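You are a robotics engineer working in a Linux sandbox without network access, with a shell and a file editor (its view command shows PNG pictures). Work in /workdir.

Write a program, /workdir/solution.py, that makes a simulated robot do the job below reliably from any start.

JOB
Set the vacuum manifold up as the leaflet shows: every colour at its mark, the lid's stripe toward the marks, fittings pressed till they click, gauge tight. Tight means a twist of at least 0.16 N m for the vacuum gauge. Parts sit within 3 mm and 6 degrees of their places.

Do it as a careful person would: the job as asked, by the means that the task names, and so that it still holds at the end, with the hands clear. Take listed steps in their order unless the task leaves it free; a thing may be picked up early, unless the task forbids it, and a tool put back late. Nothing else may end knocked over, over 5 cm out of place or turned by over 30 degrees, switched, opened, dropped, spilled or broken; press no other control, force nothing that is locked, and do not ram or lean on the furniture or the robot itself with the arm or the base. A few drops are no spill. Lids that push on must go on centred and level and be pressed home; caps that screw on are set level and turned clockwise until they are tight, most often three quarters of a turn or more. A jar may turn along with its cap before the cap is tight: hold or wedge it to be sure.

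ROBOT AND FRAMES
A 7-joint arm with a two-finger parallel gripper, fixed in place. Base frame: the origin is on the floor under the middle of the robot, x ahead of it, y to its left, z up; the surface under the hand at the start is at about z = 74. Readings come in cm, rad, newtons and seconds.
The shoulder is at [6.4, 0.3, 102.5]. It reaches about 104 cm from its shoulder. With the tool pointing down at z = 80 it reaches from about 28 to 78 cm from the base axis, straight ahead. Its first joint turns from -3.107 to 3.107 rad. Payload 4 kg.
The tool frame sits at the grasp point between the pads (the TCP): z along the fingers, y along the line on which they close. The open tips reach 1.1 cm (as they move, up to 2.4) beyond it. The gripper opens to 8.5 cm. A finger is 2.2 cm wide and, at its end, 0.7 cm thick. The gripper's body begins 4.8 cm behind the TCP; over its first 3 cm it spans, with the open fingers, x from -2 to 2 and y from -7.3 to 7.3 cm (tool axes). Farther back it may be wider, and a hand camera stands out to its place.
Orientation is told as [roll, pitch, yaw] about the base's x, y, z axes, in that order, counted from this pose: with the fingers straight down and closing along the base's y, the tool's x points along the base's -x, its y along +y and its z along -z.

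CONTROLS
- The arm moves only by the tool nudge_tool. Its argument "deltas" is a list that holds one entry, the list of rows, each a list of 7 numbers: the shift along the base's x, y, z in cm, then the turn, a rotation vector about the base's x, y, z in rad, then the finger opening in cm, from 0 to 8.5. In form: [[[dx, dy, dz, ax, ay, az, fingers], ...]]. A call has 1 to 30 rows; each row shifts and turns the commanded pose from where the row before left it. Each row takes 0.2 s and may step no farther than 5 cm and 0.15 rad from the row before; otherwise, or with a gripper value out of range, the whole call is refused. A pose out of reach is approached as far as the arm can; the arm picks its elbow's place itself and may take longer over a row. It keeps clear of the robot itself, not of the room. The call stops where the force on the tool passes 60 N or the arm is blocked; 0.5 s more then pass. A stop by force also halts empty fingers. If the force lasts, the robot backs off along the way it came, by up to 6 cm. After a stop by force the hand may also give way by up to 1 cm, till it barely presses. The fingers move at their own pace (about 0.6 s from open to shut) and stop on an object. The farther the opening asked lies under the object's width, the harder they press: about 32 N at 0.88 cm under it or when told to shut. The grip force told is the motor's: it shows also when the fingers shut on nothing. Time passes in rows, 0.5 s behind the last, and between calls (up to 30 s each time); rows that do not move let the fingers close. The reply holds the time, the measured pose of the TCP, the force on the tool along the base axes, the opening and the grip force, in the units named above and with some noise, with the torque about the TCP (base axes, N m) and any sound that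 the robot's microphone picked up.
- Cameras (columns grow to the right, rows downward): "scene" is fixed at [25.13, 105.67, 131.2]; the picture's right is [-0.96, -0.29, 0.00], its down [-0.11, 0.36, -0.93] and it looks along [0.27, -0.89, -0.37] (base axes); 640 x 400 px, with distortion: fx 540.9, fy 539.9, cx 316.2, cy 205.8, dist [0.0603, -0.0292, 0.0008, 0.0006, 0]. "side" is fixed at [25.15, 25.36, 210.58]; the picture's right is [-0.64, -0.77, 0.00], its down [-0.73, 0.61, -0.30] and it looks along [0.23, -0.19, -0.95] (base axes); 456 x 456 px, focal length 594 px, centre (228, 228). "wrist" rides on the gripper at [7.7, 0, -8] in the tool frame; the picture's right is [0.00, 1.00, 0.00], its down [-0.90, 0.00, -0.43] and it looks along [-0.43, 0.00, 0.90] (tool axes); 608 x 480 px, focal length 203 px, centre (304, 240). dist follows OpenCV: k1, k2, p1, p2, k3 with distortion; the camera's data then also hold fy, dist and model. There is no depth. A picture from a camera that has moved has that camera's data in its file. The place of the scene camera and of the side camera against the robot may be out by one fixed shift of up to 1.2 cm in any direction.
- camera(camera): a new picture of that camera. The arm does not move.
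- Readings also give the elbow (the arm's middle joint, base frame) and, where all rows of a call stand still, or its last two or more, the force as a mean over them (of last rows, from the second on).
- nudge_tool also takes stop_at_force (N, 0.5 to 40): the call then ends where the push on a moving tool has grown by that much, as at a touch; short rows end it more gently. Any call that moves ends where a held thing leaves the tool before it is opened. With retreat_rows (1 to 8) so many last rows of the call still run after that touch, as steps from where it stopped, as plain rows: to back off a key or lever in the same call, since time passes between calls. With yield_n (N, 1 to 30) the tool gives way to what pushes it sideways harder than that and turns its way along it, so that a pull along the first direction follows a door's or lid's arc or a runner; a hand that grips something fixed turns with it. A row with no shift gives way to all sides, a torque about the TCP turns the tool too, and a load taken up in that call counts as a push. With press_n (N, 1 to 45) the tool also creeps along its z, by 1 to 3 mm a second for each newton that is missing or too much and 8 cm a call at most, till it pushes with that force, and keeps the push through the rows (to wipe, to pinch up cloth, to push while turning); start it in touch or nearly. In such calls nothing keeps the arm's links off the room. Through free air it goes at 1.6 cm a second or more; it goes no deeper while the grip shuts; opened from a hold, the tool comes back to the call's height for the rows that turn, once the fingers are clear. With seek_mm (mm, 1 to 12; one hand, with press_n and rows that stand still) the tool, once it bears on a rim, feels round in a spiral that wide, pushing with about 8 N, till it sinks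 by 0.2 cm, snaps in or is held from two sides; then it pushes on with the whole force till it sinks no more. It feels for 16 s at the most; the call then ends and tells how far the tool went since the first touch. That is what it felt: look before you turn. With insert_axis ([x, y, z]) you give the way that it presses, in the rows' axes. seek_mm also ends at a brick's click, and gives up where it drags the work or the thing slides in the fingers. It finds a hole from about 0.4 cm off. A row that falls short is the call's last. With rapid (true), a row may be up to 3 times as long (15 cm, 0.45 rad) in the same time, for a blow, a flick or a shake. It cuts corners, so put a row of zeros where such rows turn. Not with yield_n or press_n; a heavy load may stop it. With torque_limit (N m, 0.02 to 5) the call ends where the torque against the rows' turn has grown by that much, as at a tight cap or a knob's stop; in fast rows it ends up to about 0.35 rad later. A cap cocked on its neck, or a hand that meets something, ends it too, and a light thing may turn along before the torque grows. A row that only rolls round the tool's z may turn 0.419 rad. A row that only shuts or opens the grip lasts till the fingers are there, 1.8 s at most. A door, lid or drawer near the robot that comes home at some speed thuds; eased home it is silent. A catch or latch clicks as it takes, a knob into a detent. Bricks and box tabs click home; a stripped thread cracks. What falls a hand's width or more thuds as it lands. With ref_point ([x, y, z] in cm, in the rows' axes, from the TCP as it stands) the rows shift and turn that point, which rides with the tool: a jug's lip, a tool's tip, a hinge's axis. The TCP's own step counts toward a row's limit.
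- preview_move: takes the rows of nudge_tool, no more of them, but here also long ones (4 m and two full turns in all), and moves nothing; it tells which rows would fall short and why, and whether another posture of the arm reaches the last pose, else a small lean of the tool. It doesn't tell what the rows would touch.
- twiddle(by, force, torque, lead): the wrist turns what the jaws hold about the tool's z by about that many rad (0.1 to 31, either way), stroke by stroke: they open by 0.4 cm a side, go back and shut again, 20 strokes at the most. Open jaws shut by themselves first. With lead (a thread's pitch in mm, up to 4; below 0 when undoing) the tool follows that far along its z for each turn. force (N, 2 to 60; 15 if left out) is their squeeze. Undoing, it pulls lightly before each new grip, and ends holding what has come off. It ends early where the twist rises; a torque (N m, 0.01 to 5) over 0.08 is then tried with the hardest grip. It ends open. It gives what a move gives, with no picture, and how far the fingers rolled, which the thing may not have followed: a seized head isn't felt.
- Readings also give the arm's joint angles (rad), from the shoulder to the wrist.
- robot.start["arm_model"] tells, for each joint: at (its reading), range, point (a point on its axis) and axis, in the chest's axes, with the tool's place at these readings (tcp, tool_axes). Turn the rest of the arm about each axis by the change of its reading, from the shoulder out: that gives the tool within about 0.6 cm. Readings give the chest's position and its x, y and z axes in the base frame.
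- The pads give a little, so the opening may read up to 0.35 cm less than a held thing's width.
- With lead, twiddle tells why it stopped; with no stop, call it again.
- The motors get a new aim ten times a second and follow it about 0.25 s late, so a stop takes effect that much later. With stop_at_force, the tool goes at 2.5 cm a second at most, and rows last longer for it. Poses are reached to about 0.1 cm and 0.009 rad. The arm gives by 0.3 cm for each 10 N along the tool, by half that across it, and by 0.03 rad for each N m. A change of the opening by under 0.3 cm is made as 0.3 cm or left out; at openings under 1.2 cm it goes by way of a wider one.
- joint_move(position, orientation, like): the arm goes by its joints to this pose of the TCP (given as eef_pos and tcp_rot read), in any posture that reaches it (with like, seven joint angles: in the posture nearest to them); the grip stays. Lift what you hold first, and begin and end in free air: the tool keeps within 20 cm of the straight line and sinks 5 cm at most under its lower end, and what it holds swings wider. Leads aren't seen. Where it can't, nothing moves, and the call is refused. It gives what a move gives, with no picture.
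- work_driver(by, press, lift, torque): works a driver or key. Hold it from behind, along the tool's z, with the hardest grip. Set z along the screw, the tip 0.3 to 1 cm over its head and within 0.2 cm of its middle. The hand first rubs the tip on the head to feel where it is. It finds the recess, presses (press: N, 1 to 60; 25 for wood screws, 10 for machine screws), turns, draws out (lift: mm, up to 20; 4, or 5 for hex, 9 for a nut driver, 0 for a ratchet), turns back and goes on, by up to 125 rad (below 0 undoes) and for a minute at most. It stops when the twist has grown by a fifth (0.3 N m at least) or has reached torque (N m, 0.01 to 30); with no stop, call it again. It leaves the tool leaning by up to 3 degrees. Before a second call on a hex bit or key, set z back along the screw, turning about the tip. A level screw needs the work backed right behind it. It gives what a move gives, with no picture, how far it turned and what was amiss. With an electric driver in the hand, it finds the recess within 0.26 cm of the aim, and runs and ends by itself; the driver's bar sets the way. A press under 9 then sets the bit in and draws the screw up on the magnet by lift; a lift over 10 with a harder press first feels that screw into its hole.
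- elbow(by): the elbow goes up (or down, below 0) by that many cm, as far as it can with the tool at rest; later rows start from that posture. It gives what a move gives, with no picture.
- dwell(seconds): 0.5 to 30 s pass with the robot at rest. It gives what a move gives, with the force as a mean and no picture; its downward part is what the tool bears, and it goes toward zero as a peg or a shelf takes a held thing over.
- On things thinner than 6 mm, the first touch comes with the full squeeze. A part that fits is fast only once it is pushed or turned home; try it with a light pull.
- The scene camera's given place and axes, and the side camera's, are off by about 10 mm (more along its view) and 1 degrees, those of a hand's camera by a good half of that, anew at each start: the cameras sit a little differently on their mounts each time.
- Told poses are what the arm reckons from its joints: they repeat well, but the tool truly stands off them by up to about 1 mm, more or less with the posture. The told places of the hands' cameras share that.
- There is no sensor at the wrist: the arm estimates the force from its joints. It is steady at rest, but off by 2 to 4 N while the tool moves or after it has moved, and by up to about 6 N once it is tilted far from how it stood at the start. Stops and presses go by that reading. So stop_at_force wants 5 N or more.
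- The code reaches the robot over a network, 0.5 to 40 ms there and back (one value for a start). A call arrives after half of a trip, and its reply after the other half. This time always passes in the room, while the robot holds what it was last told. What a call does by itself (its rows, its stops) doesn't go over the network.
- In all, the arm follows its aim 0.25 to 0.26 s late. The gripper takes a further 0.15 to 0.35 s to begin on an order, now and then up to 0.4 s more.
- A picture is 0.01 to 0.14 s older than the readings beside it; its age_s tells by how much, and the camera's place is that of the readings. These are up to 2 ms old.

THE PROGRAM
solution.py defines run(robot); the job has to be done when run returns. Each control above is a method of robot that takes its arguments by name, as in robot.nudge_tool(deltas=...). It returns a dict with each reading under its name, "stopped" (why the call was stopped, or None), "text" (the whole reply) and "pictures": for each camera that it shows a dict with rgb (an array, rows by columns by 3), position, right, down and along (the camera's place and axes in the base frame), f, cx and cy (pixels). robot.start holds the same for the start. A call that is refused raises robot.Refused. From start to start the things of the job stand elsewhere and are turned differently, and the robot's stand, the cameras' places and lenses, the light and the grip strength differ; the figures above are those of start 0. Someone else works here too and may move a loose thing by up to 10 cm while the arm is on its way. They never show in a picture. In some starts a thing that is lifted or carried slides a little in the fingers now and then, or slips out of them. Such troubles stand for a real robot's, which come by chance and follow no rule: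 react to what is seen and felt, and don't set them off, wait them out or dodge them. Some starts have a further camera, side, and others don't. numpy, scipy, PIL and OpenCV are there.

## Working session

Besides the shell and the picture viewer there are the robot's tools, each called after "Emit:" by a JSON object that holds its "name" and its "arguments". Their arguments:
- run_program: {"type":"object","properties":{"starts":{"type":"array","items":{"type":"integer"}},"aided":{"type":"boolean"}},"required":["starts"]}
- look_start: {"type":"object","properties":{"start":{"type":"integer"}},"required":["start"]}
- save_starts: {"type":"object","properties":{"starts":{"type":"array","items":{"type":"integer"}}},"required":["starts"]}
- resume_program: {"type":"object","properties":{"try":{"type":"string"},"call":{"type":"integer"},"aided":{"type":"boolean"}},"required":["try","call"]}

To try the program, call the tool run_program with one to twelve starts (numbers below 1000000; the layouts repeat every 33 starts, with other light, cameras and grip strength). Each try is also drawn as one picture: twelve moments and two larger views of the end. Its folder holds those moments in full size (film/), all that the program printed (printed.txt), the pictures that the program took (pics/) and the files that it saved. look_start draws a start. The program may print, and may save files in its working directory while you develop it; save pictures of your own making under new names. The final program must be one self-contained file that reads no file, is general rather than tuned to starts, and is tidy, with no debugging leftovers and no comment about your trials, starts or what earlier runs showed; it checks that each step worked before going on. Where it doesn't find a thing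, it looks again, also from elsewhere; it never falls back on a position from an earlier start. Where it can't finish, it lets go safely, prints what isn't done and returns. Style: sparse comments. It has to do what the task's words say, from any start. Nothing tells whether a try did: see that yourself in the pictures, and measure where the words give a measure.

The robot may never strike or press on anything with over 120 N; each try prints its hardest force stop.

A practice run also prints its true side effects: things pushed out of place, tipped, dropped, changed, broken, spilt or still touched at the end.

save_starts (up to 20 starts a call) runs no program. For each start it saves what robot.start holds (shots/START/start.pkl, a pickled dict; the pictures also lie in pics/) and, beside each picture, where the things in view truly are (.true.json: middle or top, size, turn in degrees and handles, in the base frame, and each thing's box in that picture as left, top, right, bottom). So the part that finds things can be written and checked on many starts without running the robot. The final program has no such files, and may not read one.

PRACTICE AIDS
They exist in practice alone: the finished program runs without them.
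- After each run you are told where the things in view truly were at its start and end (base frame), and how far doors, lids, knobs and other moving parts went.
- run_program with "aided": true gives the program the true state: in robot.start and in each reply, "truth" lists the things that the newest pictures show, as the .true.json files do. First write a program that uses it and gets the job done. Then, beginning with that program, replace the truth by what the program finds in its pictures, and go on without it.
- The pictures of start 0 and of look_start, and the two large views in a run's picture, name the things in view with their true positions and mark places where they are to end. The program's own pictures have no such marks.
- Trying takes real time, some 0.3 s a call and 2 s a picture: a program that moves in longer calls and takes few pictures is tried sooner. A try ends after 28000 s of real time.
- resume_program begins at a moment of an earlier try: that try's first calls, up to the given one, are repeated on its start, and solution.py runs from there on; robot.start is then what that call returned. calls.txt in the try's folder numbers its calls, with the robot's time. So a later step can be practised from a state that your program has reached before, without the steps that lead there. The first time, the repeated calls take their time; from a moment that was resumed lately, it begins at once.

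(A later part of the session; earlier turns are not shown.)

```bash
cd /workdir; cat src/f_find.py
```

```text
# ---------------------------------------------------------------- finding things

def blobs(view, kind, least=6):
    """Picture centres and areas of the patches of one kind of surface."""
    mask = ((view.share(kind) > 127) & (view.free > 0)).astype(np.uint8)
    _, _, stats, centres = cv2.connectedComponentsWithStats(mask)
    keep = np.nonzero(stats[1:, 4] >= least)[0] + 1
    return centres[keep], stats[keep, 4]


def find_tank(views):
    guesses = []
    for view in views:
        spots = {c: view.on_plane(blobs(view, c)[0], TABLE + MARK_Z) for c in COLOURS}
        x = dict(zip(ORDER, PLACES))
        for a, b in combinations(COLOURS, 2):
            for p in spots[a]:
                for q in spots[b][np.abs(np.linalg.norm(spots[b] - p, axis=1) / (x[b] - x[a]) - 1) < 0.12]:
                    pose = flat((p + q) / 2, heading(q - p)) * Pose((-(x[a] + x[b]) / 2, -MARK_Y, -MARK_Z))
                    miss = [np.linalg.norm(spots[c] - pose((x[c], MARK_Y, MARK_Z)), axis=1).min(initial=1.0) for c in COLOURS]
                    guesses.append((sum(miss), pose, view))
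    fits = [fit_flat(MARKS, pose, [view], reaches=(5, 3, 2)) for _, pose, view in sorted(guesses, key=lambda g: g[0])[:6]]
    best = max(fits, key=lambda f: f.score * min(f.count, 100), default=None)
    return best.pose if best and best.score > 0.35 else None


def calibrate(lens, tank, views):
    """Refines the camera's place on the tool, and the tank's pose, from views of the marks. Gives that pose, and whether the views agree."""
    for _ in range(3):
        seen = []
        for view in views:
            own = fit_flat(MARKS, tank, [view], rise=0.5, spin=0.05, reaches=(12, 8, 5, 3, 2))
            points, uv, normal, owner = outline(MARKS, own.pose, view)
            if own.score > 0.4 and len(uv) > 40:
                offset, strength = find_edges(MARKS, view, uv, normal, owner, 2.5)
                k = strength > 0.5
                seen.append((view, points[k], (uv + normal * offset[:, None])[k], normal[k], np.c_[PLACES[owner[k]], np.full((k.sum(), 2), (MARK_Y, MARK_Z))]))

        def solve(x):
            return MOUNT * Pose(x[:3], turn(x[3:6])), tank.moved(np.r_[x[6:9], 0, 0, x[9]])

        def misses(x):
            mount, pose = solve(x)
            out = [x[:3] / 0.6, x[3:6] / 0.01, x[10:] / 0.05, [(pose.p[2] - TABLE) / 0.02]]
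            for view, points, uv, normal, middle in seen:
                points = middle + (points - middle) * (1 + x[10], 1 + x[11], 1)
                out.append(((view.project(pose(points), view.tool * mount)[0] - uv) * normal).sum(1))
            return out

        result = least_squares(lambda x: np.concatenate(misses(x)), np.zeros(12), loss="soft_l1", f_scale=0.5)
        errors = [np.abs(miss).mean() for miss in misses(result.x)[4:]]
        lens.mount, tank = solve(result.x)
        for view in views:
            view.draw_gripper()
    log('calibrated', len(seen), 'mad %.2f' % np.median(np.abs(result.fun)), tank.p, lens.mount.p, np.array(errors))  #DBG
    return tank + (TABLE - tank.p[2]) * Z, len(seen) > max(2, len(views) - 2) and max(errors) < 0.9


def consensus(views, kind, points, blur=0.0, least=1, blockers=()):
    """How well the views that see each point agree on a kind of surface there; nan where too few see it."""
    total, count = np.zeros(points.shape[:-1]), np.zeros(points.shape[:-1])
    for view in views:
        image = view.share(kind)
        if blur:
            image = cv2.GaussianBlur(image, (0, 0), blur * view.f / max(view.eye.p[2] - TABLE - 2, 8))
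        seen = view.sees(points, blockers)
        total += look_up(image, view.project(points)[0]) * seen / 255
        count += seen
    return np.where(count >= least, total / np.maximum(count, 1), np.nan)


class Ground:
    """The table top as the views show it: how far it extends, and where it is bare."""

    def __init__(self, views):
        cells = lattice(np.arange(20.0, 112), np.arange(-90.0, 85), [TABLE])[:, :, 0]
        bare = (np.nan_to_num(consensus(views, "table", cells)) > 0.55).astype(np.uint8)
        _, labels, stats, _ = cv2.connectedComponentsWithStats(cv2.morphologyEx(bare, cv2.MORPH_OPEN, np.ones((3, 3), np.uint8)))
        self.bare = cells[(labels > 0) & (stats[labels, 4] > 0.1 * stats[1:, 4].max())]
        self.edges = ConvexHull(self.bare[:, :2]).equations

    def margin(self, points):
        return -(points[..., :2] @ self.edges[:, :2].T + self.edges[:, 2]).max(-1)


def sweep(thing, views, area, ground, blockers=()):
    """The best few places for a large flat thing within an area (x0, x1, y0, y1)."""
    cells = lattice(np.arange(area[0] - 14, area[1] + 14, 0.5), np.arange(area[2] - 14, area[3] + 14, 0.5), [TABLE])[:, :, 0]
    on_table = ground.margin(cells) > -1.5
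    maps = {(kind, z): np.where(on_table, np.nan_to_num(consensus(views, kind, cells + z * Z, blockers=blockers), nan=0.25), kind == "table").astype(np.float32)
            for kind, z in {probe[:2] for probe in thing.probes}}
    best = []
    for yaw in deg(np.arange(-thing.facing, thing.facing, 5)):
        score = 0
        for kind, z, weight, points in thing.probes:
            offsets = np.round(points @ turn(Z * yaw)[:2, :2].T * 2).astype(int)
            r = np.abs(offsets).max()
            kernel = np.zeros((2 * r + 1, 2 * r + 1), np.float32)
            np.add.at(kernel, tuple((offsets + r).T), weight / len(points))
            score = score + cv2.filter2D(maps[kind, z], -1, kernel, borderType=cv2.BORDER_CONSTANT)
        score = np.where(on_table & (cells[..., 0] > area[0]), score, -9)
        at = np.unravel_index(score.argmax(), score.shape)
        best.append((score[at], flat(cells[at] + thing.floor * Z, yaw)))
    return [pose for _, pose in sorted(best, key=lambda b: -b[0])[:6]]


def unexplained(view, kind, solids, ground):
    """The view's patches of one kind, without the room beyond the table and without the given solids."""
    rows, columns = view.free.shape
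    pixels = lattice(np.arange(1.5, rows, 4), np.arange(1.5, columns, 4))[..., ::-1]
    mask = cv2.resize(((ground.margin(view.on_plane(pixels, TABLE)) > 0) | (kind in HUES)).astype(np.uint8), (columns, rows))
    for solid in solids:
        uv, depth = view.project(solid.pose(corners(-solid.half - 0.25, solid.half + 0.25)))
        if depth.max() > 1:
            cv2.fillConvexPoly(mask, cv2.convexHull(np.clip(uv, -3e4, 3e4).astype(np.int32)), 0)
    rest = copy(view)
    rest.free = view.free * mask
    rest.maps = {kind: view.share(kind) * rest.free}
    return rest


def seeds(views, kind, area, ground, taken, blockers, blur, count):
    """Points in space where the views agree on a patch of one kind of surface."""
    step, height = (0.6, 9.5 if kind in HUES else 6.5) if area[3] - area[2] > 45 else (0.45, 21)
    points = lattice(np.arange(area[0], area[1], step), np.arange(area[2], area[3], step), TABLE + np.arange(0.6, height, step)).reshape(-1, 3)
    points = points[(ground.margin(points) > -1.5) & (np.hypot(points[:, 0], points[:, 1]) < REACH)]
    points = points[np.nan_to_num(consensus(views, kind, points, blur, 2)) > 0.12]
    for solid in taken:
        points = points[solid.distance(points) > 0.15]
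    score = np.nan_to_num(consensus(views, kind, points, blur, 2, blockers))
    if kind not in HUES:
        score -= np.nan_to_num(consensus(views, kind, points, 3 * blur, 2, blockers)) * 0.7
    score *= 1 - 1 / np.maximum(sum(view.sees(points, blockers) for view in views), 1)
    out = []
    while len(out) < count and score.max(initial=0) > 0.08:
        out.append(points[score.argmax()])
        score[np.linalg.norm((points - out[-1]) * (1, 1, 0.5), axis=1) < 1.2 + blur] = 0
    return out


def best_views(views, point, blockers=(), count=3):
    """The nearest views that see a point."""
    views = sorted((v for v in views if v.sees(point[None], blockers)[0]), key=lambda v: np.linalg.norm(v.eye.p - point))
    return views[:count]


def in_the_way(blockers, views, point, radius):
    around = point + np.r_[corners([-radius] * 3, [radius] * 3) * 0.7, np.eye(3) * radius, -np.eye(3) * radius, [(0, 0, 0)]]
    return [box for box in blockers if any(box.hides(around, view.eye.p).any() for view in views) or box.distance(point) < radius]


def fit_lying(thing, pose, views, shift=0.6, **more):
    middle = pose(thing.pivot)
    return fit(thing.model, lambda x: flat(middle + (*x[:2], 0), x[2]) * Pose(-middle) * pose * flat((0, 0, 0), x[3]), [shift, shift, 0.3, thing.spin], views, **more)


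def refine(thing, pose, views, blockers=(), reaches=(4, 3, 2, 1.5)):
    if isinstance(thing, (PartsTray, LidTray, Tank)):
        return fit_flat(thing.model, pose, views, reaches=reaches, blockers=blockers)

    def fitted(start, steps, **more):
        return fit_free(thing.model, start, views, thing.pivot, spin=thing.spin, reaches=steps, blockers=blockers, **more)

    result = fitted(pose, reaches)
    if len(reaches) < 3:
        return result
    loose = dict(shift=1e-3, play=1.5) if thing.keys else {}
    if thing.keys:
        result = fitted(result.pose, (3, 2, 1.5), **loose)
    if between(result.pose.R[:, 2], Z) < 0.06:
        plumb = thing.plumb(result.pose)
        floors = [z for z in (TABLE, TABLE + TRAY_TOP) if abs(plumb.p[2] - z) < 0.35 and not thing.keys]
        if floors:
            plumb = fit_flat(thing.model, plumb + (floors[0] - plumb.p[2]) * Z, views, rise=0.02, reaches=reaches[-3:], blockers=blockers)
        else:
            plumb = fitted(plumb, reaches[-3:], tilt=1e-4, **loose)
        result = plumb if plumb.score > 0.87 * result.score else result
    elif thing.keys and abs(result.pose.R[2, 2]) < 0.55:
        middle = result.pose(thing.pivot)
        laid = thing.laid(result.pose, TABLE + TRAY_TOP * (middle[2] > TABLE + thing.radius + 0.6))
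        if abs(laid(thing.pivot)[2] - middle[2]) < 0.5:
            lying = fit_lying(thing, laid, views, reaches=(5, 3, 2), blockers=blockers)
            lying = fit_lying(thing, lying.pose, views, 1e-3, reaches=(3, 2, 1.5), blockers=blockers, play=1.5)
            result = lying if lying.score > (0.88 + 0.25 * between(laid.R[:, 2], result.pose.R[:, 2])) * result.score else result
    if thing.keys:
        result.like = likeness(thing, result.pose.p[None], result.pose.R[None, :, 2], views, blockers, 0.05)[0]  #DBG
        result.score = np.sqrt(result.edges * ramp(likeness(thing, result.pose.p[None], result.pose.R[None, :, 2], views, blockers, 0.05)[0], 0.6, 0.95))
    return result


def along_row(thing, result, views, blockers=()):
    """A fit of the lid or rack, or a better one a few holes farther along."""
    others = [refine(thing, result.pose * Pose((3.3 * k, 0, 0)), views, blockers, (5, 3, 2, 1.5)) for k in (-2, -1, 1, 2) if result.score < 1.4 * thing.least]
    return max([result] + others, key=merit)


def merit(result):
    return result.score * min(1, result.count / 50) if result.pose.p[2] > TABLE - 1 else 0


def likeness(thing, origins, axes, views, blockers, doubt=1.0):
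    """For many poses of a round thing, how well its colours are seen on it and are absent beside it."""
    total, weight = np.zeros(len(origins)), 1e-6
    for view in views:
        ray = view.eye.p - origins - thing.pivot[2] * axes
        side = np.cross(axes, ray)
        angle = np.round(np.arctan2(np.linalg.norm(side, axis=1), (axes * ray).sum(1)) / SIGHT_ANGLES[1]).astype(int)
        side /= np.linalg.norm(side, axis=1, keepdims=True) + 1e-9
        frames = np.stack([np.cross(side, axes), side, axes], 1)
        for kind, wanted, local, weights in thing.samples:
            points = origins[:, None] + local @ frames
            seen = view.sees(points, blockers) * weights[angle]
            share = view.match(kind, view.project(points)[0])
            unseen = doubt * (weights[angle] - seen + 0.15 * weights.max(0)).sum(1)
            total = total + (seen * np.where(wanted, share, 1 - share)).sum(1) + 0.62 * unseen
            weight = weight + seen.sum(1) + unseen
    return total / weight


def guess_at(thing, seed, key, views, blockers):
    """Likely poses of a round thing that has its point `key` near the seed, with their likeness."""
    axes = np.array([level(yaw) * np.cos(deg(pitch)) + Z * np.sin(deg(pitch)) for pitch in thing.pitches
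                     for yaw in np.arange(0, 2 * PI, PI / 12 if abs(pitch) < 90 else 7)])
    middles = np.tile(seed, (len(axes), 1))
    rng = np.random.default_rng(0)
    for spread, keep, brood in ((1.0, 16, 12), (0.7, 10, 30), (0.35, 6, 30)):
        middles, axes = np.repeat(middles, brood, 0), np.repeat(axes, brood, 0)
        shake = rng.normal(size=(2, len(axes), 3)) * spread * (np.arange(len(axes)) % brood > 0)[:, None]
        middles, axes = middles + 0.3 * shake[0], axes + 0.12 * shake[1]
        axes /= np.linalg.norm(axes, axis=1, keepdims=True)
        origins = middles - key[2] * axes
        score = likeness(thing, origins, axes, views, blockers) - (np.minimum(origins[:, 2], middles[:, 2] - thing.radius / 2) < TABLE - 0.2)
        chosen = []
        while len(chosen) < keep:
            chosen.append((score.max(), score.argmax()))
            score = np.where(axes @ axes[chosen[-1][1]] > np.cos(0.3), score - 1, score)
        middles, axes = middles[[k for _, k in chosen]], axes[[k for _, k in chosen]]
    guesses = [(s, Pose(m - key[2] * a, align(Z, a + 1e-6 * X))) for (s, _), m, a in zip(chosen, middles, axes)]
    standing = [(s, pose) for s, pose in guesses[3:] if pose.R[2, 2] > 0.95 and s > guesses[0][0] - 0.06]
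    return [(s, pose) for s, pose in guesses[:3] if s > guesses[0][0] - 0.04] + standing[:1]


def fit_at(thing, seed, key, views, blockers, poses=None):
    """The best fit of a small thing that has its point `key` near the seed."""
    views = best_views(views, seed + 0.4 * Z, blockers, 4)
    if len(views) < 2:
        return Fit(Pose(), 0, 0)
    blockers = in_the_way(blockers, views, seed, thing.length * 0.7)
    poses = poses or [pose for _, pose in guess_at(thing, seed, key, views, blockers)]
    rolls = [Pose(R=turn(Z * a)) for a in np.arange(0, 6.2, PI / 3 if thing.spin > 0.1 else 7)]
    rough = [refine(thing, pose * roll, views[:3], blockers, (5, 3)) for pose in poses for roll in rolls]
    return max((refine(thing, f.pose, views[:3], blockers, (4, 3, 2, 1.5)) for f in sorted(rough, key=merit)[-2:]), key=merit)


def match_wing(thing, view, place):
    """The pose of a standing stopcock that is seen from close above, by the outline of its coloured body and wing."""
    middle = place + thing.pivot
    centre = view.project(middle)[0]
    rgb, free, share = (cv2.warpAffine(image, np.c_[4 * np.eye(2), 128 - 4 * centre], (256, 256), flags=cv2.INTER_CUBIC)
                        for image in (view.rgb, view.free.astype(np.float32), view.share(thing.colour)))
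    grey = rgb.mean(2, keepdims=True)
    chroma = (rgb - grey) / (grey + 0.05)
    chroma -= np.median(chroma, (0, 1))
    tint = np.average(chroma[88:-88, 88:-88].reshape(-1, 3), 0, share[88:-88, 88:-88].ravel() + 1e-3)
    image = np.clip((chroma @ tint - np.linalg.norm(np.cross(chroma, tint), axis=2)) / (tint @ tint), 0, 1).astype(np.float32)

    def match(yaw):
        drawing = np.zeros((192, 192), np.float32)
        for shape in (thing.model[k] for k in (1, 3, 2)):
            uv = (view.project(flat(place, yaw)(shape.points))[0] - centre) * 4 + 96
            cv2.fillConvexPoly(drawing, cv2.convexHull(np.int32(np.round(uv * 16))), float(shape.kind == thing.colour), shift=4)
        drawing = cv2.GaussianBlur(drawing, (0, 0), 3.5) * free[32:-32, 32:-32]
        _, score, _, at = cv2.minMaxLoc(cv2.matchTemplate(image, drawing, cv2.TM_CCOEFF_NORMED))
        return score, yaw, *at

    rough = max(map(match, deg(np.arange(0, 360, 10))))[1]
    fine = np.array([match(rough + a) for a in deg(np.arange(-10, 11))])
    score, yaw, *at = np.average(fine, 0, np.exp((fine[:, 0] - fine[:, 0].max()) / 0.002))
    return Fit(flat(view.on_plane(centre + (np.array(at) - 32) / 4, middle[2]) - thing.pivot, yaw), score, 100)


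def band_vote(tube, pose, views):
    """How clearly the best side views show a standing tube's colour at this pose."""
    votes = [0.0]
    for view in views:
        ray = unit(pose.inv()(view.eye.p) - tube.pivot)
        points = pose([0.75 * level(heading(ray) + a) + z * Z for a in (-0.7, 0, 0.7) for z in (5.5, 6.2, 6.9)])
        if ray[2] < 0.97 and view.sees(points).all():
            votes.append(float(view.match(tube.colour, view.project(points)[0]).mean()))
    return np.mean(sorted(votes)[-max(2, len(votes) // 2):])


class Target:
    """Poses to set a thing at, the height to come in at, and how far short of them it may be let go."""

    def __init__(self, poses, above=4.0, spare=0.0):
        self.poses, self.above, self.spare = poses, above, spare


class Seat:
    """A place on a parent thing: the point where a thing's origin ends, and how deep it sinks to get there."""

    def __init__(self, parent, point, depth, yaws=deg(np.arange(0, 360, 15)), spare=0.0):
        self.parent, self.point, self.depth, self.yaws, self.spare = parent, point, depth, yaws, spare
        self.seen = Pose()  # the parent as seen from just over the seat, in its own frame

    @property
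    def ready(self):
        return self.parent.done or not self.parent.seat

    @property
    def pose(self):
        parent = self.parent.pose * self.seen
        return flat(parent(self.point), parent.yaw)

    def target(self):
        return Target([self.pose * flat((0, 0, 0), yaw) for yaw in self.yaws], self.depth + 1.6, self.spare)

    def holds(self, thing, pose):
        if not self.ready:
            return False
        off = pose(thing.pivot) - self.pose(thing.pivot)
        turned = len(self.yaws) < 3 and np.abs(wrap(pose.yaw - self.pose.yaw - np.array(self.yaws))).min() > 0.06
        return pose.R[2, 2] > 0.93 and np.hypot(*off[:2]) < 0.5 and -0.9 < off[2] < 0.45 and not turned


class Scene:
    """All the things of the job and where they were last seen."""

    def __init__(self):
        self.tank, self.leaflet, self.parts_tray, self.lid_tray = Tank("tank"), Leaflet("leaflet"), PartsTray("parts tray"), LidTray("lid tray")
        self.gauge, self.rack, self.lid, self.plug = Gauge("gauge"), Rack("rack"), Lid("lid"), Plug("plug")
        self.tubes, self.stopcocks, self.columns = ([kind(c) for c in COLOURS] for kind in (Tube, Stopcock, Column))
        self.things = [self.tank, self.leaflet, self.parts_tray, self.lid, self.rack, self.lid_tray, self.gauge, *self.tubes, *self.columns, *self.stopcocks, self.plug]
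        self.ground = None
        x = dict(zip(ORDER, PLACES))
        self.gauge.seat = Seat(self.tank, GAUGE_PORT - 0.5 * Z, 0.5)
        self.rack.seat = Seat(self.tank, (0, 0, TANK_FLOOR), RIM_Z - TANK_FLOOR, (0, PI))
        self.lid.seat = Seat(self.tank, (0, 0, RIM_Z - LIP), LIP, (0,))
        for tube in self.tubes:
            tube.seat = Seat(self.rack, (x[tube.colour], 0, 0.35), RACK_TOP - 0.35, spare=1.6)
        for fitting in self.stopcocks + [self.plug]:
            fitting.seat = Seat(self.lid, (x[fitting.colour], 0, PORT_TOP - LUER), LUER)
        for column, stopcock in zip(self.columns, self.stopcocks):
            column.seat = Seat(stopcock, (0, 0, stopcock.length - LUER), LUER)
        self.steps = [[self.gauge], [self.rack], self.tubes, [self.lid], self.stopcocks + [self.plug], self.columns]

    @property
    def lying(self):
        return [t for t in self.things if t.keys and t.pose and not t.upright]

    def solids(self, *without):
        return [solid for t in self.things if (t.pose or t.last) and t not in without for solid in t.solids(t.pose or t.last)]

    def blockers(self, *without):
        return [solid for t in self.things if t.pose and t not in without for solid in t.opaque(t.pose)]

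    def obstacles(self, *without):
        return Obstacles(self.solids(*without))

    def place(self, thing, pose):
        """Gives a thing a new pose; what is mounted on it goes along."""
        for other in self.things:
            if other.rides_on(thing) and other is not thing:
                other.pose = pose * (thing.pose.inv() * other.pose)
        thing.pose = pose

    def refit(self, thing, views, reaches=(4, 3, 2, 1.5)):
        blockers = in_the_way(self.blockers(thing), views, thing.centre, thing.length * 0.7) if thing.keys else self.blockers(thing)
        return refine(thing, thing.pose, views, blockers, reaches)

    def credible(self, thing, result, without=(), keen=0.0):
        """Whether a fit is good, and for a small thing: whether it rests on something without sinking into it."""
        good = merit(result) > thing.least - max(keen, 0.12 * bool((thing.keys or thing is self.lid) and thing.seat.holds(thing, result.pose)))
        if not good or not thing.keys:
            return good
        others = self.obstacles(thing, *without)
        axis = result.pose(np.outer(np.linspace(0, 1, 11), Z) * thing.length)
        return others.gap(axis[6:10]) > 0.3 and others.gap(axis, 4) < thing.radius + 0.8

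    def search(self, things, views, area, keen=0.0):
        """Looks for things within an area (x0, x1, y0, y1). Sets the poses of those it finds, and gives the others."""
        missing = list(things)

        def take(thing, result):
            if thing in missing and self.credible(thing, result, missing, keen):
                thing.pose, thing.merit = result.pose, merit(result)
                missing.remove(thing)

        for thing in [t for t in things if not t.keys]:
            covers = [s for t in (self.lid, self.rack) if t.pose and t not in missing and thing is self.lid_tray for s in t.opaque(t.pose)]
            poses = sweep(thing, views, area, self.ground, covers) + ([thing.seat.pose] if thing.seat else [])
            fits = [refine(thing, pose, best_views(views, pose.p, count=4), covers, (8, 6, 4, 3, 2)) for pose in poses] if thing.model else [Fit(poses[0], 1, 100)]
            best = max(fits, key=merit)
            take(thing, along_row(thing, best, best_views(views, best.pose.p, count=4)) if thing in (self.lid, self.rack) else best)
        votes = [(band_vote(tube, slot, views), tube, slot) for tube in missing if tube in self.tubes for slot in self.slots(tube)]
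        for vote, tube, slot in sorted(votes, key=lambda v: -v[0]):
            take(tube, Fit(slot, vote, 100))
        for kind, key_of in self.keyed(missing):
            wanted = [t for t in key_of if t in missing]
            taken, blockers = self.solids(*missing), self.blockers(*missing)
            if not wanted:
                continue
            alike = self.tank.flats(kind) + (blockers if kind not in HUES else [
                s for t in self.things if t.pose and t not in missing and (t.colour == kind or t is self.leaflet) for s in t.solids(t.pose)])
            rest = [unexplained(view, kind, alike, self.ground) for view in views]
            spots = seeds(rest, kind, area, self.ground, taken, blockers, 0.5 * min(t.radius for t in wanted), 2 + len(wanted))
            fits = [[fit_at(t, seed, key_of[t], views, blockers) for seed in spots] +
                    [fit_at(t, pose(t.pivot), t.pivot, views, blockers, [pose]) for pose in self.expected(t)
                     if likeness(t, pose.p[None], pose.R[None, :, 2], best_views(views, pose(t.pivot), blockers), blockers, 0.05)[0] > 0.63] for t in wanted]
            print("FITS", kind, [[(np.round(f.pose(t.pivot)).astype(int).tolist(), "%.2f %.2f %.2f" % (f.edges, f.like, merit(f))) for f in row if merit(f) > 0.3] for t, row in zip(wanted, fits)]) if "VERBOSE" in globals() else 0  #DBG
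            choices = [[(t, f) for f in row if self.credible(t, f, missing, keen)] + [None] for t, row in zip(wanted, fits)]
            sets = [[c for c in choice if c] for choice in product(*choices)]
            apart = [s for s in sets if all(np.linalg.norm(f.pose(key_of[t]) - g.pose(key_of[u])) > 1.2 for (t, f), (u, g) in combinations(s, 2))]
            for thing, result in max(apart, key=lambda s: sum(merit(f) - 0.25 + 0.08 * t.stays(f.pose) for t, f in s)):
                take(thing, result)
        return missing

    def slots(self, thing):
        """The poses in which a small thing can stand in the holes of its tray."""
        tray = self.lid_tray if thing in (self.plug, self.gauge) else self.parts_tray
        return [tray.pose * Pose(point) for point in thing.slots if tray.pose]

    def slotted(self, thing, pose):
        return pose.R[2, 2] > 0.97 and any(np.linalg.norm(pose(thing.pivot) - slot(thing.pivot)) < 0.5 for slot in self.slots(thing))

    def expected(self, thing):
        return self.slots(thing) + [pose for pose in (thing.pose or thing.last, thing.seat.ready and thing.seat.pose) if pose]

    def keyed(self, things):
        """The small things in groups that share a kind of surface to look for."""
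        groups = {}
        for thing in things:
            for kind, key in thing.keys:
                groups.setdefault((kind, thing is self.gauge), {})[thing] = key
        return [(kind, group) for (kind, _), group in groups.items()]
```

```bash
cd /workdir/dev; python3 rl.py 040_start103 3 2.5 80 - 99 100 101 102 103 104; sed -n 255,332p ../runs/040_start103/log.txt | cut -c1-200
```

```text
 302   601   look 78
 302   601   refit lid 0.81 657 [ 0.01 -0.65 -1.01]
 302   601   refit lid tray 0.68 462 [ 0.06  0.01 -0.  ]
 302   601   at [ 55.17 -31.57  75.06] [0. 0. 1.] yaw -81.8 merit 0.81 seat [59.6   2.02 83.6 ]
 302   601   grip cost 0.00 open 6.90 lean 0 [0.   0.   2.71] axis [ 0.  0. -1.] tried 1
 306   607   look 79
 306   607   last look 0.86 338 aside 0.08, all 0.73 [ 0.06  0.02 -0.01]
 309   610   at grip [-0.01  0.03  0.07] [0.8 0.3 1.7] None
 310   612   shut 5.80 of 5.80 40.7 [-0.6  2.7  2.8] None
 313   614   look 80
 313   614   hold firm 0.79 299 [ 0.07  0.1  -0.01  0.    0.    0.   -0.    0.   -0.   -0.05] slid 0.80 [ 0.08  0.11 -0.04  0.01 -0.01  0.   -0.    0.    0.   -0.08]
 315   617   look 81
 315   617   tank 0.85 [ 0.05 -0.09  0.  ]
 317   619   look 82
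 317   619   hold firm 0.72 300 [-0.02  0.01 -0.   -0.    0.01  0.   -0.   -0.    0.   -0.08] slid 0.73 [-0.03  0.01 -0.01 -0.01  0.01  0.   -0.   -0.    0.   -0.1 ]
 317   619   sight tank 0.00 0 0
 317   619   hover error [-0.06 -0.06 -1.1  -0.01  0.    0.  ]
 319   621   over [0.02 0.01 0.98] tilt [-0.   0.2] F [ 3.1  0.2 -0.9]
 320   623   lowered [-0.06  0.07 -0.06] tilt [-0.  -0.3] F [ 1.5 -2.4  3.5] False
 321   625   push 12 {} {'stopped': None}
 321   625   pressed 12 [-0.05  0.09 -0.07] tilt [-0.2 -0.3] F [ 1.4 -1.2  8.7]
 322   627   push 3 {} {'stopped': None}
 322   627   eased [ 0.04  0.02 -0.01] tilt [-0.3  0.1] F [ 3.1 -1.2  0.5]
 326   631 lid trouble 0.4
 329   634   look 83
 331   636   look 84
 331   636   refit lid 0.64 663 [-0.07 -0.05  0.02]
 331   636   at [59.54  1.94 83.61] [ 0. -0.  1.] yaw -90.0 merit 0.64 seat [59.6   2.02 83.6 ]
 331   636 MARK lid True real 925
 331   636 red stopcock trouble 0.2
 333   639   look 85
 335   641   look 86
 335   641   refit parts tray 0.46 117 [ 0.09  0.15 -0.  ]
 335   641   refit red stopcock 0.73 206 [0.18 0.22 0.13]
 335   641   refit purple stopcock 0.63 147 [0.16 0.13 0.  ]
 335   641   at [37.33 36.8  74.61] [ 0.3  -0.96  0.  ] yaw 17.2 merit 0.73 seat [59.6  10.27 85.49]
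 335   641   grip cost 1.47 open 1.85 lean 55 [-1.93  0.34  3.94] axis [-0.57 -0.   -0.82] tried 1
 339   647   look 87
 339   647   last look 0.64 59 aside 0.17, all 0.72 [0.01 0.01 0.  ]
 342   650   at grip [ 0.11 -0.01  0.05] [ 0.7  0.2 -0.1] None
 343   651   shut 1.04 of 1.15 40.5 [ 0.7  0.3 -0.1] None
 346   653   look 88
 346   653   hold firm 0.46 34 [ 0.09  0.03 -0.   -0.    0.   -0.   -0.    0.   -0.    0.13] slid 0.57 [ 0.11  0.05 -0.01 -0.01  0.02  0.   -0.01  0.   -0.    0.11]
 348   659   look 89
 348   659   hold firm 0.44 34 [-0.01  0.01 -0.   -0.   -0.   -0.   -0.    0.    0.   -0.02] slid 0.45 [-0.01  0.01 -0.   -0.   -0.01 -0.   -0.    0.    0.   -0.03]
 348   659   sight tank 0.87 147 [ 0.11 -0.03  0.03 -0.3 ]
 348   659   sight lid 0.69 117 [-0.12 -0.02  0.05 -0.03]
 348   659   hover error [-0.15 -0.11 -1.21  0.    0.   -0.  ]
 350   661   over [0.03 0.04 1.26] tilt [-0.  0.] F [0.5 0.1 1.1]
 351   663   tap [ 0.   -0.02  0.78] tilt [-0.1  0.1] F [1.9 1.  1.9] True
 354   668   tap [-0.12  0.1   0.15] tilt [-0.2 -0. ] F [1.  1.2 2. ] True
 357   672   tap [-0.36  0.3   0.81] tilt [-0.5 -0.2] F [0.1 1.1 1.7] True
 360   677   tap [-0.15  0.08  0.13] tilt [-0.6 -0.4] F [ 0.6 -0.4  1.1] True
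 364   681 red stopcock trouble 0.4
 368   692   look 90
 370   693   look 91
 370   693   refit red stopcock 0.56 361 [ 0.13 -0.21 -0.08]
 370   693   at [59.68 10.18 85.55] [-0. -0.  1.] yaw 68.1 merit 0.56 seat [59.49 10.25 85.49]
 374   701   look 92
 374   701   last look 0.45 55 aside 0.12, all 0.52 [-0.01  0.01 -0.  ]
 377   704   at grip [ 0.02 -0.08 -0.03] [1.3 0.1 1. ] None
 378   704   look 93
 378   704   wing -27.2 (was 67.1) score 0.92 0 [ 0.09  0.13 -4.72]
 381   708   look 94
 381   708   wing -24.4 (was -27.2) score 0.86 0 [-0.12 -0.12 -4.82]
 384   710   look 95
 384   710   wing -22.4 (was -24.4) score 0.84 0 [ 0.03 -0.01 -4.82]
 387   714   shut 1.04 of 1.15 40.9 [ 2.7 -0.7  1. ] None
 387   714   turn -155.6 rel -22.8
 388   718   turn 0.2 rel 133.1
 389   720   push 15 {} {'stopped': None}
 389   720   pressed 15 [0.06 0.15 0.05] tilt [ 0.3 -0.6] F [-0.4 -0.6 14.4]
 390   722   HEARD snap
 390   722   push 24 {} {'stopped': None, 'heard': 'snap'}
 390   722   pressed 24 [ 0.08  0.19 -0.08] tilt [-0.  -0.6] F [-2.5 -1.4 23.2]
 391   724   push 5.3 {} {'stopped': None}
 391   724   eased [ 0.08  0.1  -0.08] tilt [-0.  -0.6] F [ 3.7 -0.1  5.4]
 395   729 MARK red stopcock True real 1013
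```

View /workdir/v/a.png

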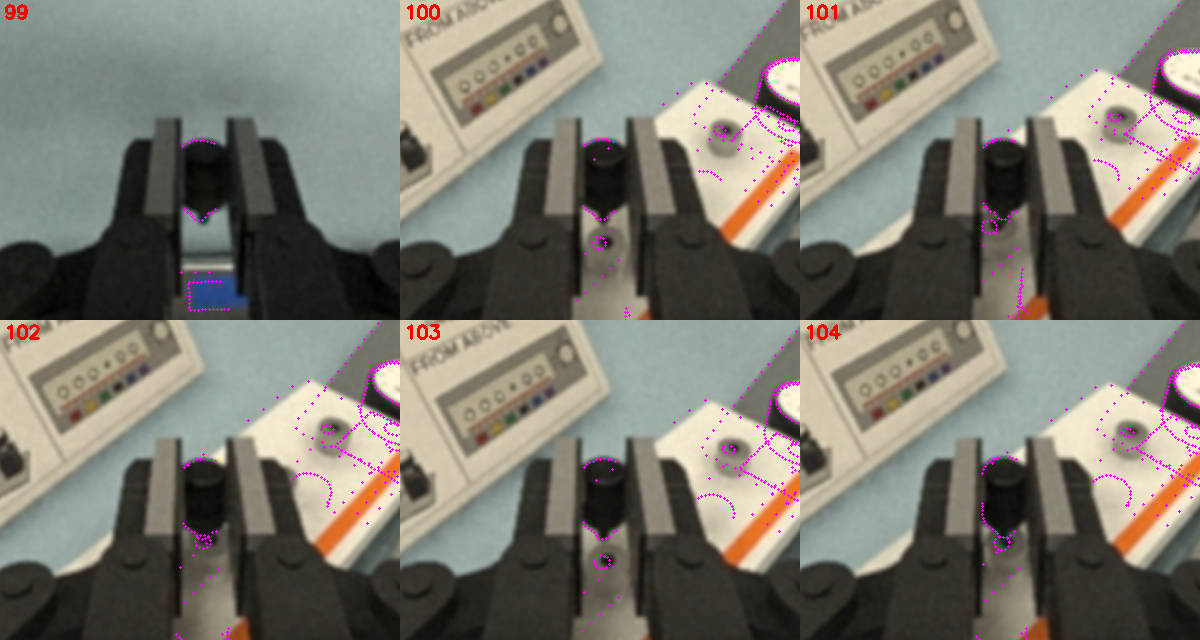

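```bash
cd /workdir; grep -n "^62[0-8] " runs/040_start103/replies.txt | cut -c1-200;  sed -n 496,530p runs/040_start103/log.txt | cut -c1-200; sed -n 575,650p runs/040_start103/log.txt | grep -v "  look" | cut -c1-200;  grep -n "^74[0-9] \|^75[0-5] " runs/040_start103/replies.txt | cut -c1-330
```

```text
620:620 nudge_tool {'stop_at_force': 20} 3 clock: 1034.8 | eef_pos: [58.16, 2.19, 89.99] | tcp_rot: [-0.042, 1.333, 2.312] | force: [2.6, -0.7, -0.6] | torque: [0.03, 0.35, -0.35] | opening: 1.16 | gr
621:621 nudge_tool {} 1 clock: 1035.5 | eef_pos: [58.15, 2.15, 92.92] | tcp_rot: [-0.035, 1.333, 2.318] | force: [1.7, -1.5, -2.2] | torque: [-0.1, 0.1, -0.2] | opening: 1.16 | gripper_force: 40.9 | j
622:622 nudge_tool {'stop_at_force': 6} 30 clock: 1038.3 | eef_pos: [58.2, 2.2, 89.16] | tcp_rot: [-0.042, 1.334, 2.311] | force: [3.3, 1.1, 1.4] | torque: [0.06, 0.46, -0.25] | opening: 1.16 | grippe
623:623 nudge_tool {} 1 clock: 1039.3 | eef_pos: [58.19, 2.19, 89.16] | tcp_rot: [-0.042, 1.334, 2.311] | force: [3.1, 0.6, 0.4] | mean force: [3.18, 0.69, 0.55] | torque: [0.08, 0.5, -0.28] | opening
624:624 nudge_tool {} 2 clock: 1040.2 | eef_pos: [58.2, 2.2, 89.16] | tcp_rot: [-0.042, 1.334, 2.311] | force: [3.2, 0.7, 0.4] | mean force: [3.16, 0.61, 0.38] | torque: [0.09, 0.49, -0.31] | opening:
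625:625 nudge_tool {} 3 clock: 1041.3 | eef_pos: [57.22, 3.13, 89.47] | tcp_rot: [-0.042, 1.334, 2.313] | force: [2.6, 0.0, -0.7] | torque: [0.11, 0.21, -0.51] | opening: 2.64 | gripper_force: 0.1 | j
626:626 nudge_tool {} 1 clock: 1042.0 | eef_pos: [56.23, 4.06, 89.85] | tcp_rot: [-0.042, 1.334, 2.311] | force: [2.5, -1.9, -0.3] | torque: [0.16, 0.23, -0.13] | opening: 2.64 | gripper_force: 0.1 | 
627:627 nudge_tool {} 1 clock: 1043.1 | eef_pos: [56.24, 4.08, 89.84] | tcp_rot: [-0.043, 1.333, 2.311] | force: [2.6, -1.6, -0.3] | mean force: [2.61, -1.7, -0.26] | torque: [0.16, 0.22, -0.17] | ope
628:628 nudge_tool {} 2 clock: 1044.0 | eef_pos: [56.22, 4.09, 96.87] | tcp_rot: [-0.04, 1.328, 2.312] | force: [3.4, -0.6, -0.6] | torque: [-0.07, 0.31, -0.45] | opening: 3.25 | gripper_force: 0.0 | 
 706  1163 blue stopcock trouble 0.2
 710  1178   look 117
 712  1180   look 118
 712  1180   refit parts tray 0.46 363 [-0.05 -0.   -0.01]
 712  1180   refit yellow column 0.61 368 [ 0.12 -0.1  -0.11]
 712  1180   refit blue stopcock 0.72 213 [-0.01 -0.07  0.  ]
 712  1180   at [48.42 43.49 75.66] [ 0.06 -1.    0.  ] yaw 3.2 merit 0.72 seat [59.6  -2.93 85.49]
 712  1180   grip cost 2.54 open 4.28 lean 0 [-0.79  1.71  1.59] axis [ 0.  1. -0.] tried 1
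 716  1190   look 119
 716  1190   last look 0.64 70 aside 0.03, all 0.66 [ 0.   -0.02  0.  ]
 719  1194   at grip [-0.04 -0.    0.03] [-1.3  1.1  2.5] None
 720  1195   shut 3.16 of 3.18 40.5 [-1.   1.4  2.4] None
 729  1207 blue stopcock trouble 0.4
 732  1210   look 120
 734  1212   look 121
 734  1212   refit blue stopcock 0.81 229 [-0.01  0.2  -0.02]
 734  1212   at [46.78 17.59 74.61] [-0.49 -0.87 -0.  ] yaw -29.6 merit 0.81 seat [59.6  -2.93 85.49]
 734  1212   grip cost 0.90 open 2.25 lean 65 [-0.37  1.51  4.3 ] axis [-0.42 -0.   -0.91] tried 1
 738  1220   look 122
 738  1220   last look 0.72 66 aside 0.09, all 0.77 [ 0.02 -0.    0.  ]
 741  1223   at grip [ 0.01  0.   -0.01] [ 1.6  1.1 -0.2] None
 742  1224   shut 1.08 of 1.15 41.5 [ 1.5  1.2 -0.1] None
 745  1227   look 123
 745  1227   hold firm 0.23 33 [ 0.08  0.03 -0.   -0.    0.    0.    0.01  0.   -0.    0.05] slid 0.56 [ 0.18  0.07 -0.   -0.01  0.03  0.   -0.01  0.   -0.   -0.  ]
 745  1227   SETBACK no way to carry it
 753  1239 purple stopcock trouble 0.2
 756  1249   look 124
 758  1250   look 125
 758  1250   refit parts tray 0.57 201 [-0.06  0.19 -0.  ]
 758  1250   refit purple stopcock 0.72 234 [-0.63 -0.15  0.  ]
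 758  1250   at [37.32 38.55 74.61] [ 0.4  -0.92 -0.  ] yaw -156.7 merit 0.72 seat [59.6  -6.23 85.49]
 758  1250   grip cost 2.54 open 4.28 lean 0 [ 0.79 -1.7   1.59] axis [-0.  1.  0.] tried 1
 762  1261   look 126
 762  1261   last look 0.54 70 aside 0.09, all 0.71 [ 0.01 -0.01  0.  ]
 765  1264   at grip [-0.02  0.03  0.04] [0.9 1.1 1.4] None
 838  1370 MARK purple stopcock True real 1661
 838  1370 yellow stopcock trouble 0.2
 844  1388   refit parts tray 0.66 48 [ 0.14 -0.12  0.  ]
 844  1388   refit green column 0.61 245 [0.21 0.04 0.1 ]
 844  1388   refit yellow stopcock 0.80 272 [-0.12 -0.17  0.59]
 844  1388   at [60.38 47.71 75.21] [ 1.  0. -0.] yaw 90.7 merit 0.80 seat [59.6   6.97 85.49]
 844  1388   hindered by []
 844  1388   SETBACK no grip
 846  1409 plug trouble 1.4
 850  1414   refit plug 0.00 94 [ 0.   -0.22  0.01]
 850  1414   searched ['plug'] missing ['plug']
 866  1430   tank 0.62 [-0.08 -0.12 -0.  ]
 884  1457   tank 0.41 [ 0.19 -0.02 -0.01]
 900  1488   tank 0.53 [-0.08 -0.   -0.  ]
 918  1519   tank 0.43 [ 0.23  0.03 -0.02]
 934  1552   tank 0.51 [-0.1  -0.05 -0.01]
 952  1583   tank 0.38 [ 0.19  0.06 -0.01]
 952  1583   SETBACK not found
 954  1602 blue stopcock trouble 1.6
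740:740 nudge_tool {} 2 clock: 1222.1 | eef_pos: [44.64, 13.85, 77.32] | tcp_rot: [0.009, 1.136, -2.081] | force: [1.9, 2.3, -0.4] | torque: [0.18, -0.1, -0.04] | opening: 2.24 | gripper_force: 0.0 | joint angles: [-0.789, 1.255, -0.473, 2.353, 1.222, -0.733, 0.59] | elbow: [33.68, -28.81, 115.82] | joints allow a turn about the
741:741 nudge_tool {'stop_at_force': 9} 4 clock: 1223.4 | eef_pos: [44.68, 13.86, 76.15] | tcp_rot: [0.009, 1.134, -2.081] | force: [1.6, 1.1, -0.2] | torque: [0.42, -0.13, 0.12] | opening: 2.24 | gripper_force: 0.1 | joint angles: [-0.784, 1.286, -0.461, 2.337, 1.222, -0.738, 0.609] | elbow: [34.09, -28.9, 114.49] | joints allo
742:742 nudge_tool {} 1 clock: 1224.5 | eef_pos: [44.68, 13.86, 76.14] | tcp_rot: [0.009, 1.134, -2.081] | force: [1.5, 1.2, -0.1] | mean force: [1.51, 1.19, -0.08] | torque: [0.41, -0.12, 0.1] | opening: 1.08 | gripper_force: 41.5 | joint angles: [-0.784, 1.286, -0.461, 2.337, 1.222, -0.738, 0.609] | elbow: [34.09, -28.9, 114.4
743:743 nudge_tool {'stop_at_force': 9} 3 clock: 1225.6 | eef_pos: [44.68, 13.8, 77.18] | tcp_rot: [0.007, 1.134, -2.082] | force: [1.3, 1.1, -0.3] | torque: [0.4, -0.07, -0.15] | opening: 1.08 | gripper_force: 41.1 | joint angles: [-0.789, 1.258, -0.475, 2.351, 1.222, -0.731, 0.592] | elbow: [33.69, -28.8, 115.69] | joints allo
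744:744 nudge_tool {} 2 clock: 1226.7 | eef_pos: [44.65, 13.83, 79.17] | tcp_rot: [0.007, 1.134, -2.081] | force: [1.1, 1.3, -2.0] | torque: [0.41, -0.14, -0.14] | opening: 1.08 | gripper_force: 40.9 | joint angles: [-0.801, 1.201, -0.503, 2.374, 1.225, -0.716, 0.548] | elbow: [32.8, -28.52, 118.01] | joints allow a turn about t
745:745 camera {'camera': 'wrist'} 0 taken
746:746 nudge_tool {'stop_at_force': 7} 5 clock: 1231.0 | eef_pos: [44.58, 13.79, 77.1] | tcp_rot: [0.009, 1.105, -2.079] | force: [1.4, 1.5, 1.2] | torque: [0.02, 0.0, 0.07] | opening: 1.08 | gripper_force: 40.6 | joint angles: [-0.773, 1.232, -0.473, 2.36, 1.189, -0.719, 0.595] | elbow: [33.89, -28.11, 116.69] | joints allow a
747:747 nudge_tool {'stop_at_force': 6} 6 clock: 1232.8 | eef_pos: [44.54, 13.81, 76.13] | tcp_rot: [0.032, 1.101, -2.049] | force: [1.1, 1.0, 0.9] | torque: [0.5, -0.12, 0.23] | opening: 1.08 | gripper_force: 41.0 | joint angles: [-0.766, 1.255, -0.461, 2.346, 1.192, -0.721, 0.616] | elbow: [34.41, -28.1, 115.8] | joints allow 
748:748 nudge_tool {} 1 clock: 1234.2 | eef_pos: [44.49, 13.82, 76.11] | tcp_rot: [0.028, 1.103, -2.052] | force: [0.7, -0.2, 2.8] | mean force: [1.06, 0.17, 2.52] | torque: [0.56, -0.11, 0.17] | opening: 1.48 | gripper_force: 0.4 | joint angles: [-0.768, 1.258, -0.461, 2.346, 1.196, -0.721, 0.616] | elbow: [34.32, -28.19, 115.7
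749:749 nudge_tool {} 2 clock: 1235.1 | eef_pos: [44.49, 13.82, 76.11] | tcp_rot: [0.028, 1.103, -2.052] | force: [0.7, -0.1, 2.8] | mean force: [0.76, -0.1, 2.9] | torque: [0.55, -0.1, 0.17] | opening: 1.48 | gripper_force: 0.5 | joint angles: [-0.768, 1.258, -0.461, 2.346, 1.196, -0.721, 0.616] | elbow: [34.32, -28.19, 115.72]
750:750 nudge_tool {} 3 clock: 1236.2 | eef_pos: [43.92, 12.74, 76.71] | tcp_rot: [0.031, 1.101, -2.049] | force: [0.8, 2.1, -1.9] | torque: [0.45, -0.2, -0.08] | opening: 1.44 | gripper_force: 0.1 | joint angles: [-0.806, 1.237, -0.459, 2.358, 1.244, -0.705, 0.588] | elbow: [32.99, -29.12, 116.49] | joints allow a turn about th
751:751 nudge_tool {} 1 clock: 1236.9 | eef_pos: [43.3, 11.6, 77.36] | tcp_rot: [0.031, 1.101, -2.049] | force: [0.7, 0.8, -0.9] | torque: [0.58, -0.05, 0.07] | opening: 1.44 | gripper_force: 0.1 | joint angles: [-0.852, 1.215, -0.457, 2.368, 1.302, -0.688, 0.553] | elbow: [31.52, -30.0, 117.4] | joints allow a turn about the to
752:752 nudge_tool {} 1 clock: 1238.0 | eef_pos: [43.32, 11.6, 77.36] | tcp_rot: [0.031, 1.101, -2.049] | force: [0.5, 0.9, -0.9] | mean force: [0.55, 0.88, -0.87] | torque: [0.57, -0.06, 0.05] | opening: 2.04 | gripper_force: 0.1 | joint angles: [-0.852, 1.215, -0.457, 2.367, 1.302, -0.688, 0.552] | elbow: [31.52, -30.0, 117.4]
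753:753 nudge_tool {} 2 clock: 1238.9 | eef_pos: [43.32, 11.58, 84.32] | tcp_rot: [0.031, 1.096, -2.049] | force: [0.6, 1.6, -0.9] | torque: [0.29, -0.17, -0.1] | opening: 2.04 | gripper_force: 0.0 | joint angles: [-0.902, 0.995, -0.565, 2.426, 1.381, -0.642, 0.312] | elbow: [27.31, -27.91, 125.71] | joints allow a turn about th
754:754 nudge_tool {} 1 clock: 1245.0 | eef_pos: [43.29, 11.59, 84.26] | tcp_rot: [0.032, 1.101, -2.049] | force: [0.6, 1.5, -0.9] | mean force: [0.63, 1.51, -0.85] | torque: [0.33, -0.15, -0.08] | opening: 8.48 | gripper_force: 0.0 | joint angles: [-0.902, 1.002, -0.564, 2.426, 1.384, -0.646, 0.316] | elbow: [27.29, -28.09, 125
755:755 nudge_tool {} 16 clock: 1249.2 | eef_pos: [33.64, 35.64, 77.87] | tcp_rot: [0.0, -0.002, -2.288] | force: [2.5, -0.2, 2.4] | torque: [0.35, 0.37, 0.21] | opening: 8.48 | gripper_force: 0.1 | joint angles: [0.466, 0.838, -0.698, 1.81, 0.745, 0.78, -0.707] | elbow: [33.99, 13.3, 130.91] | joints allow a turn about the tool
```

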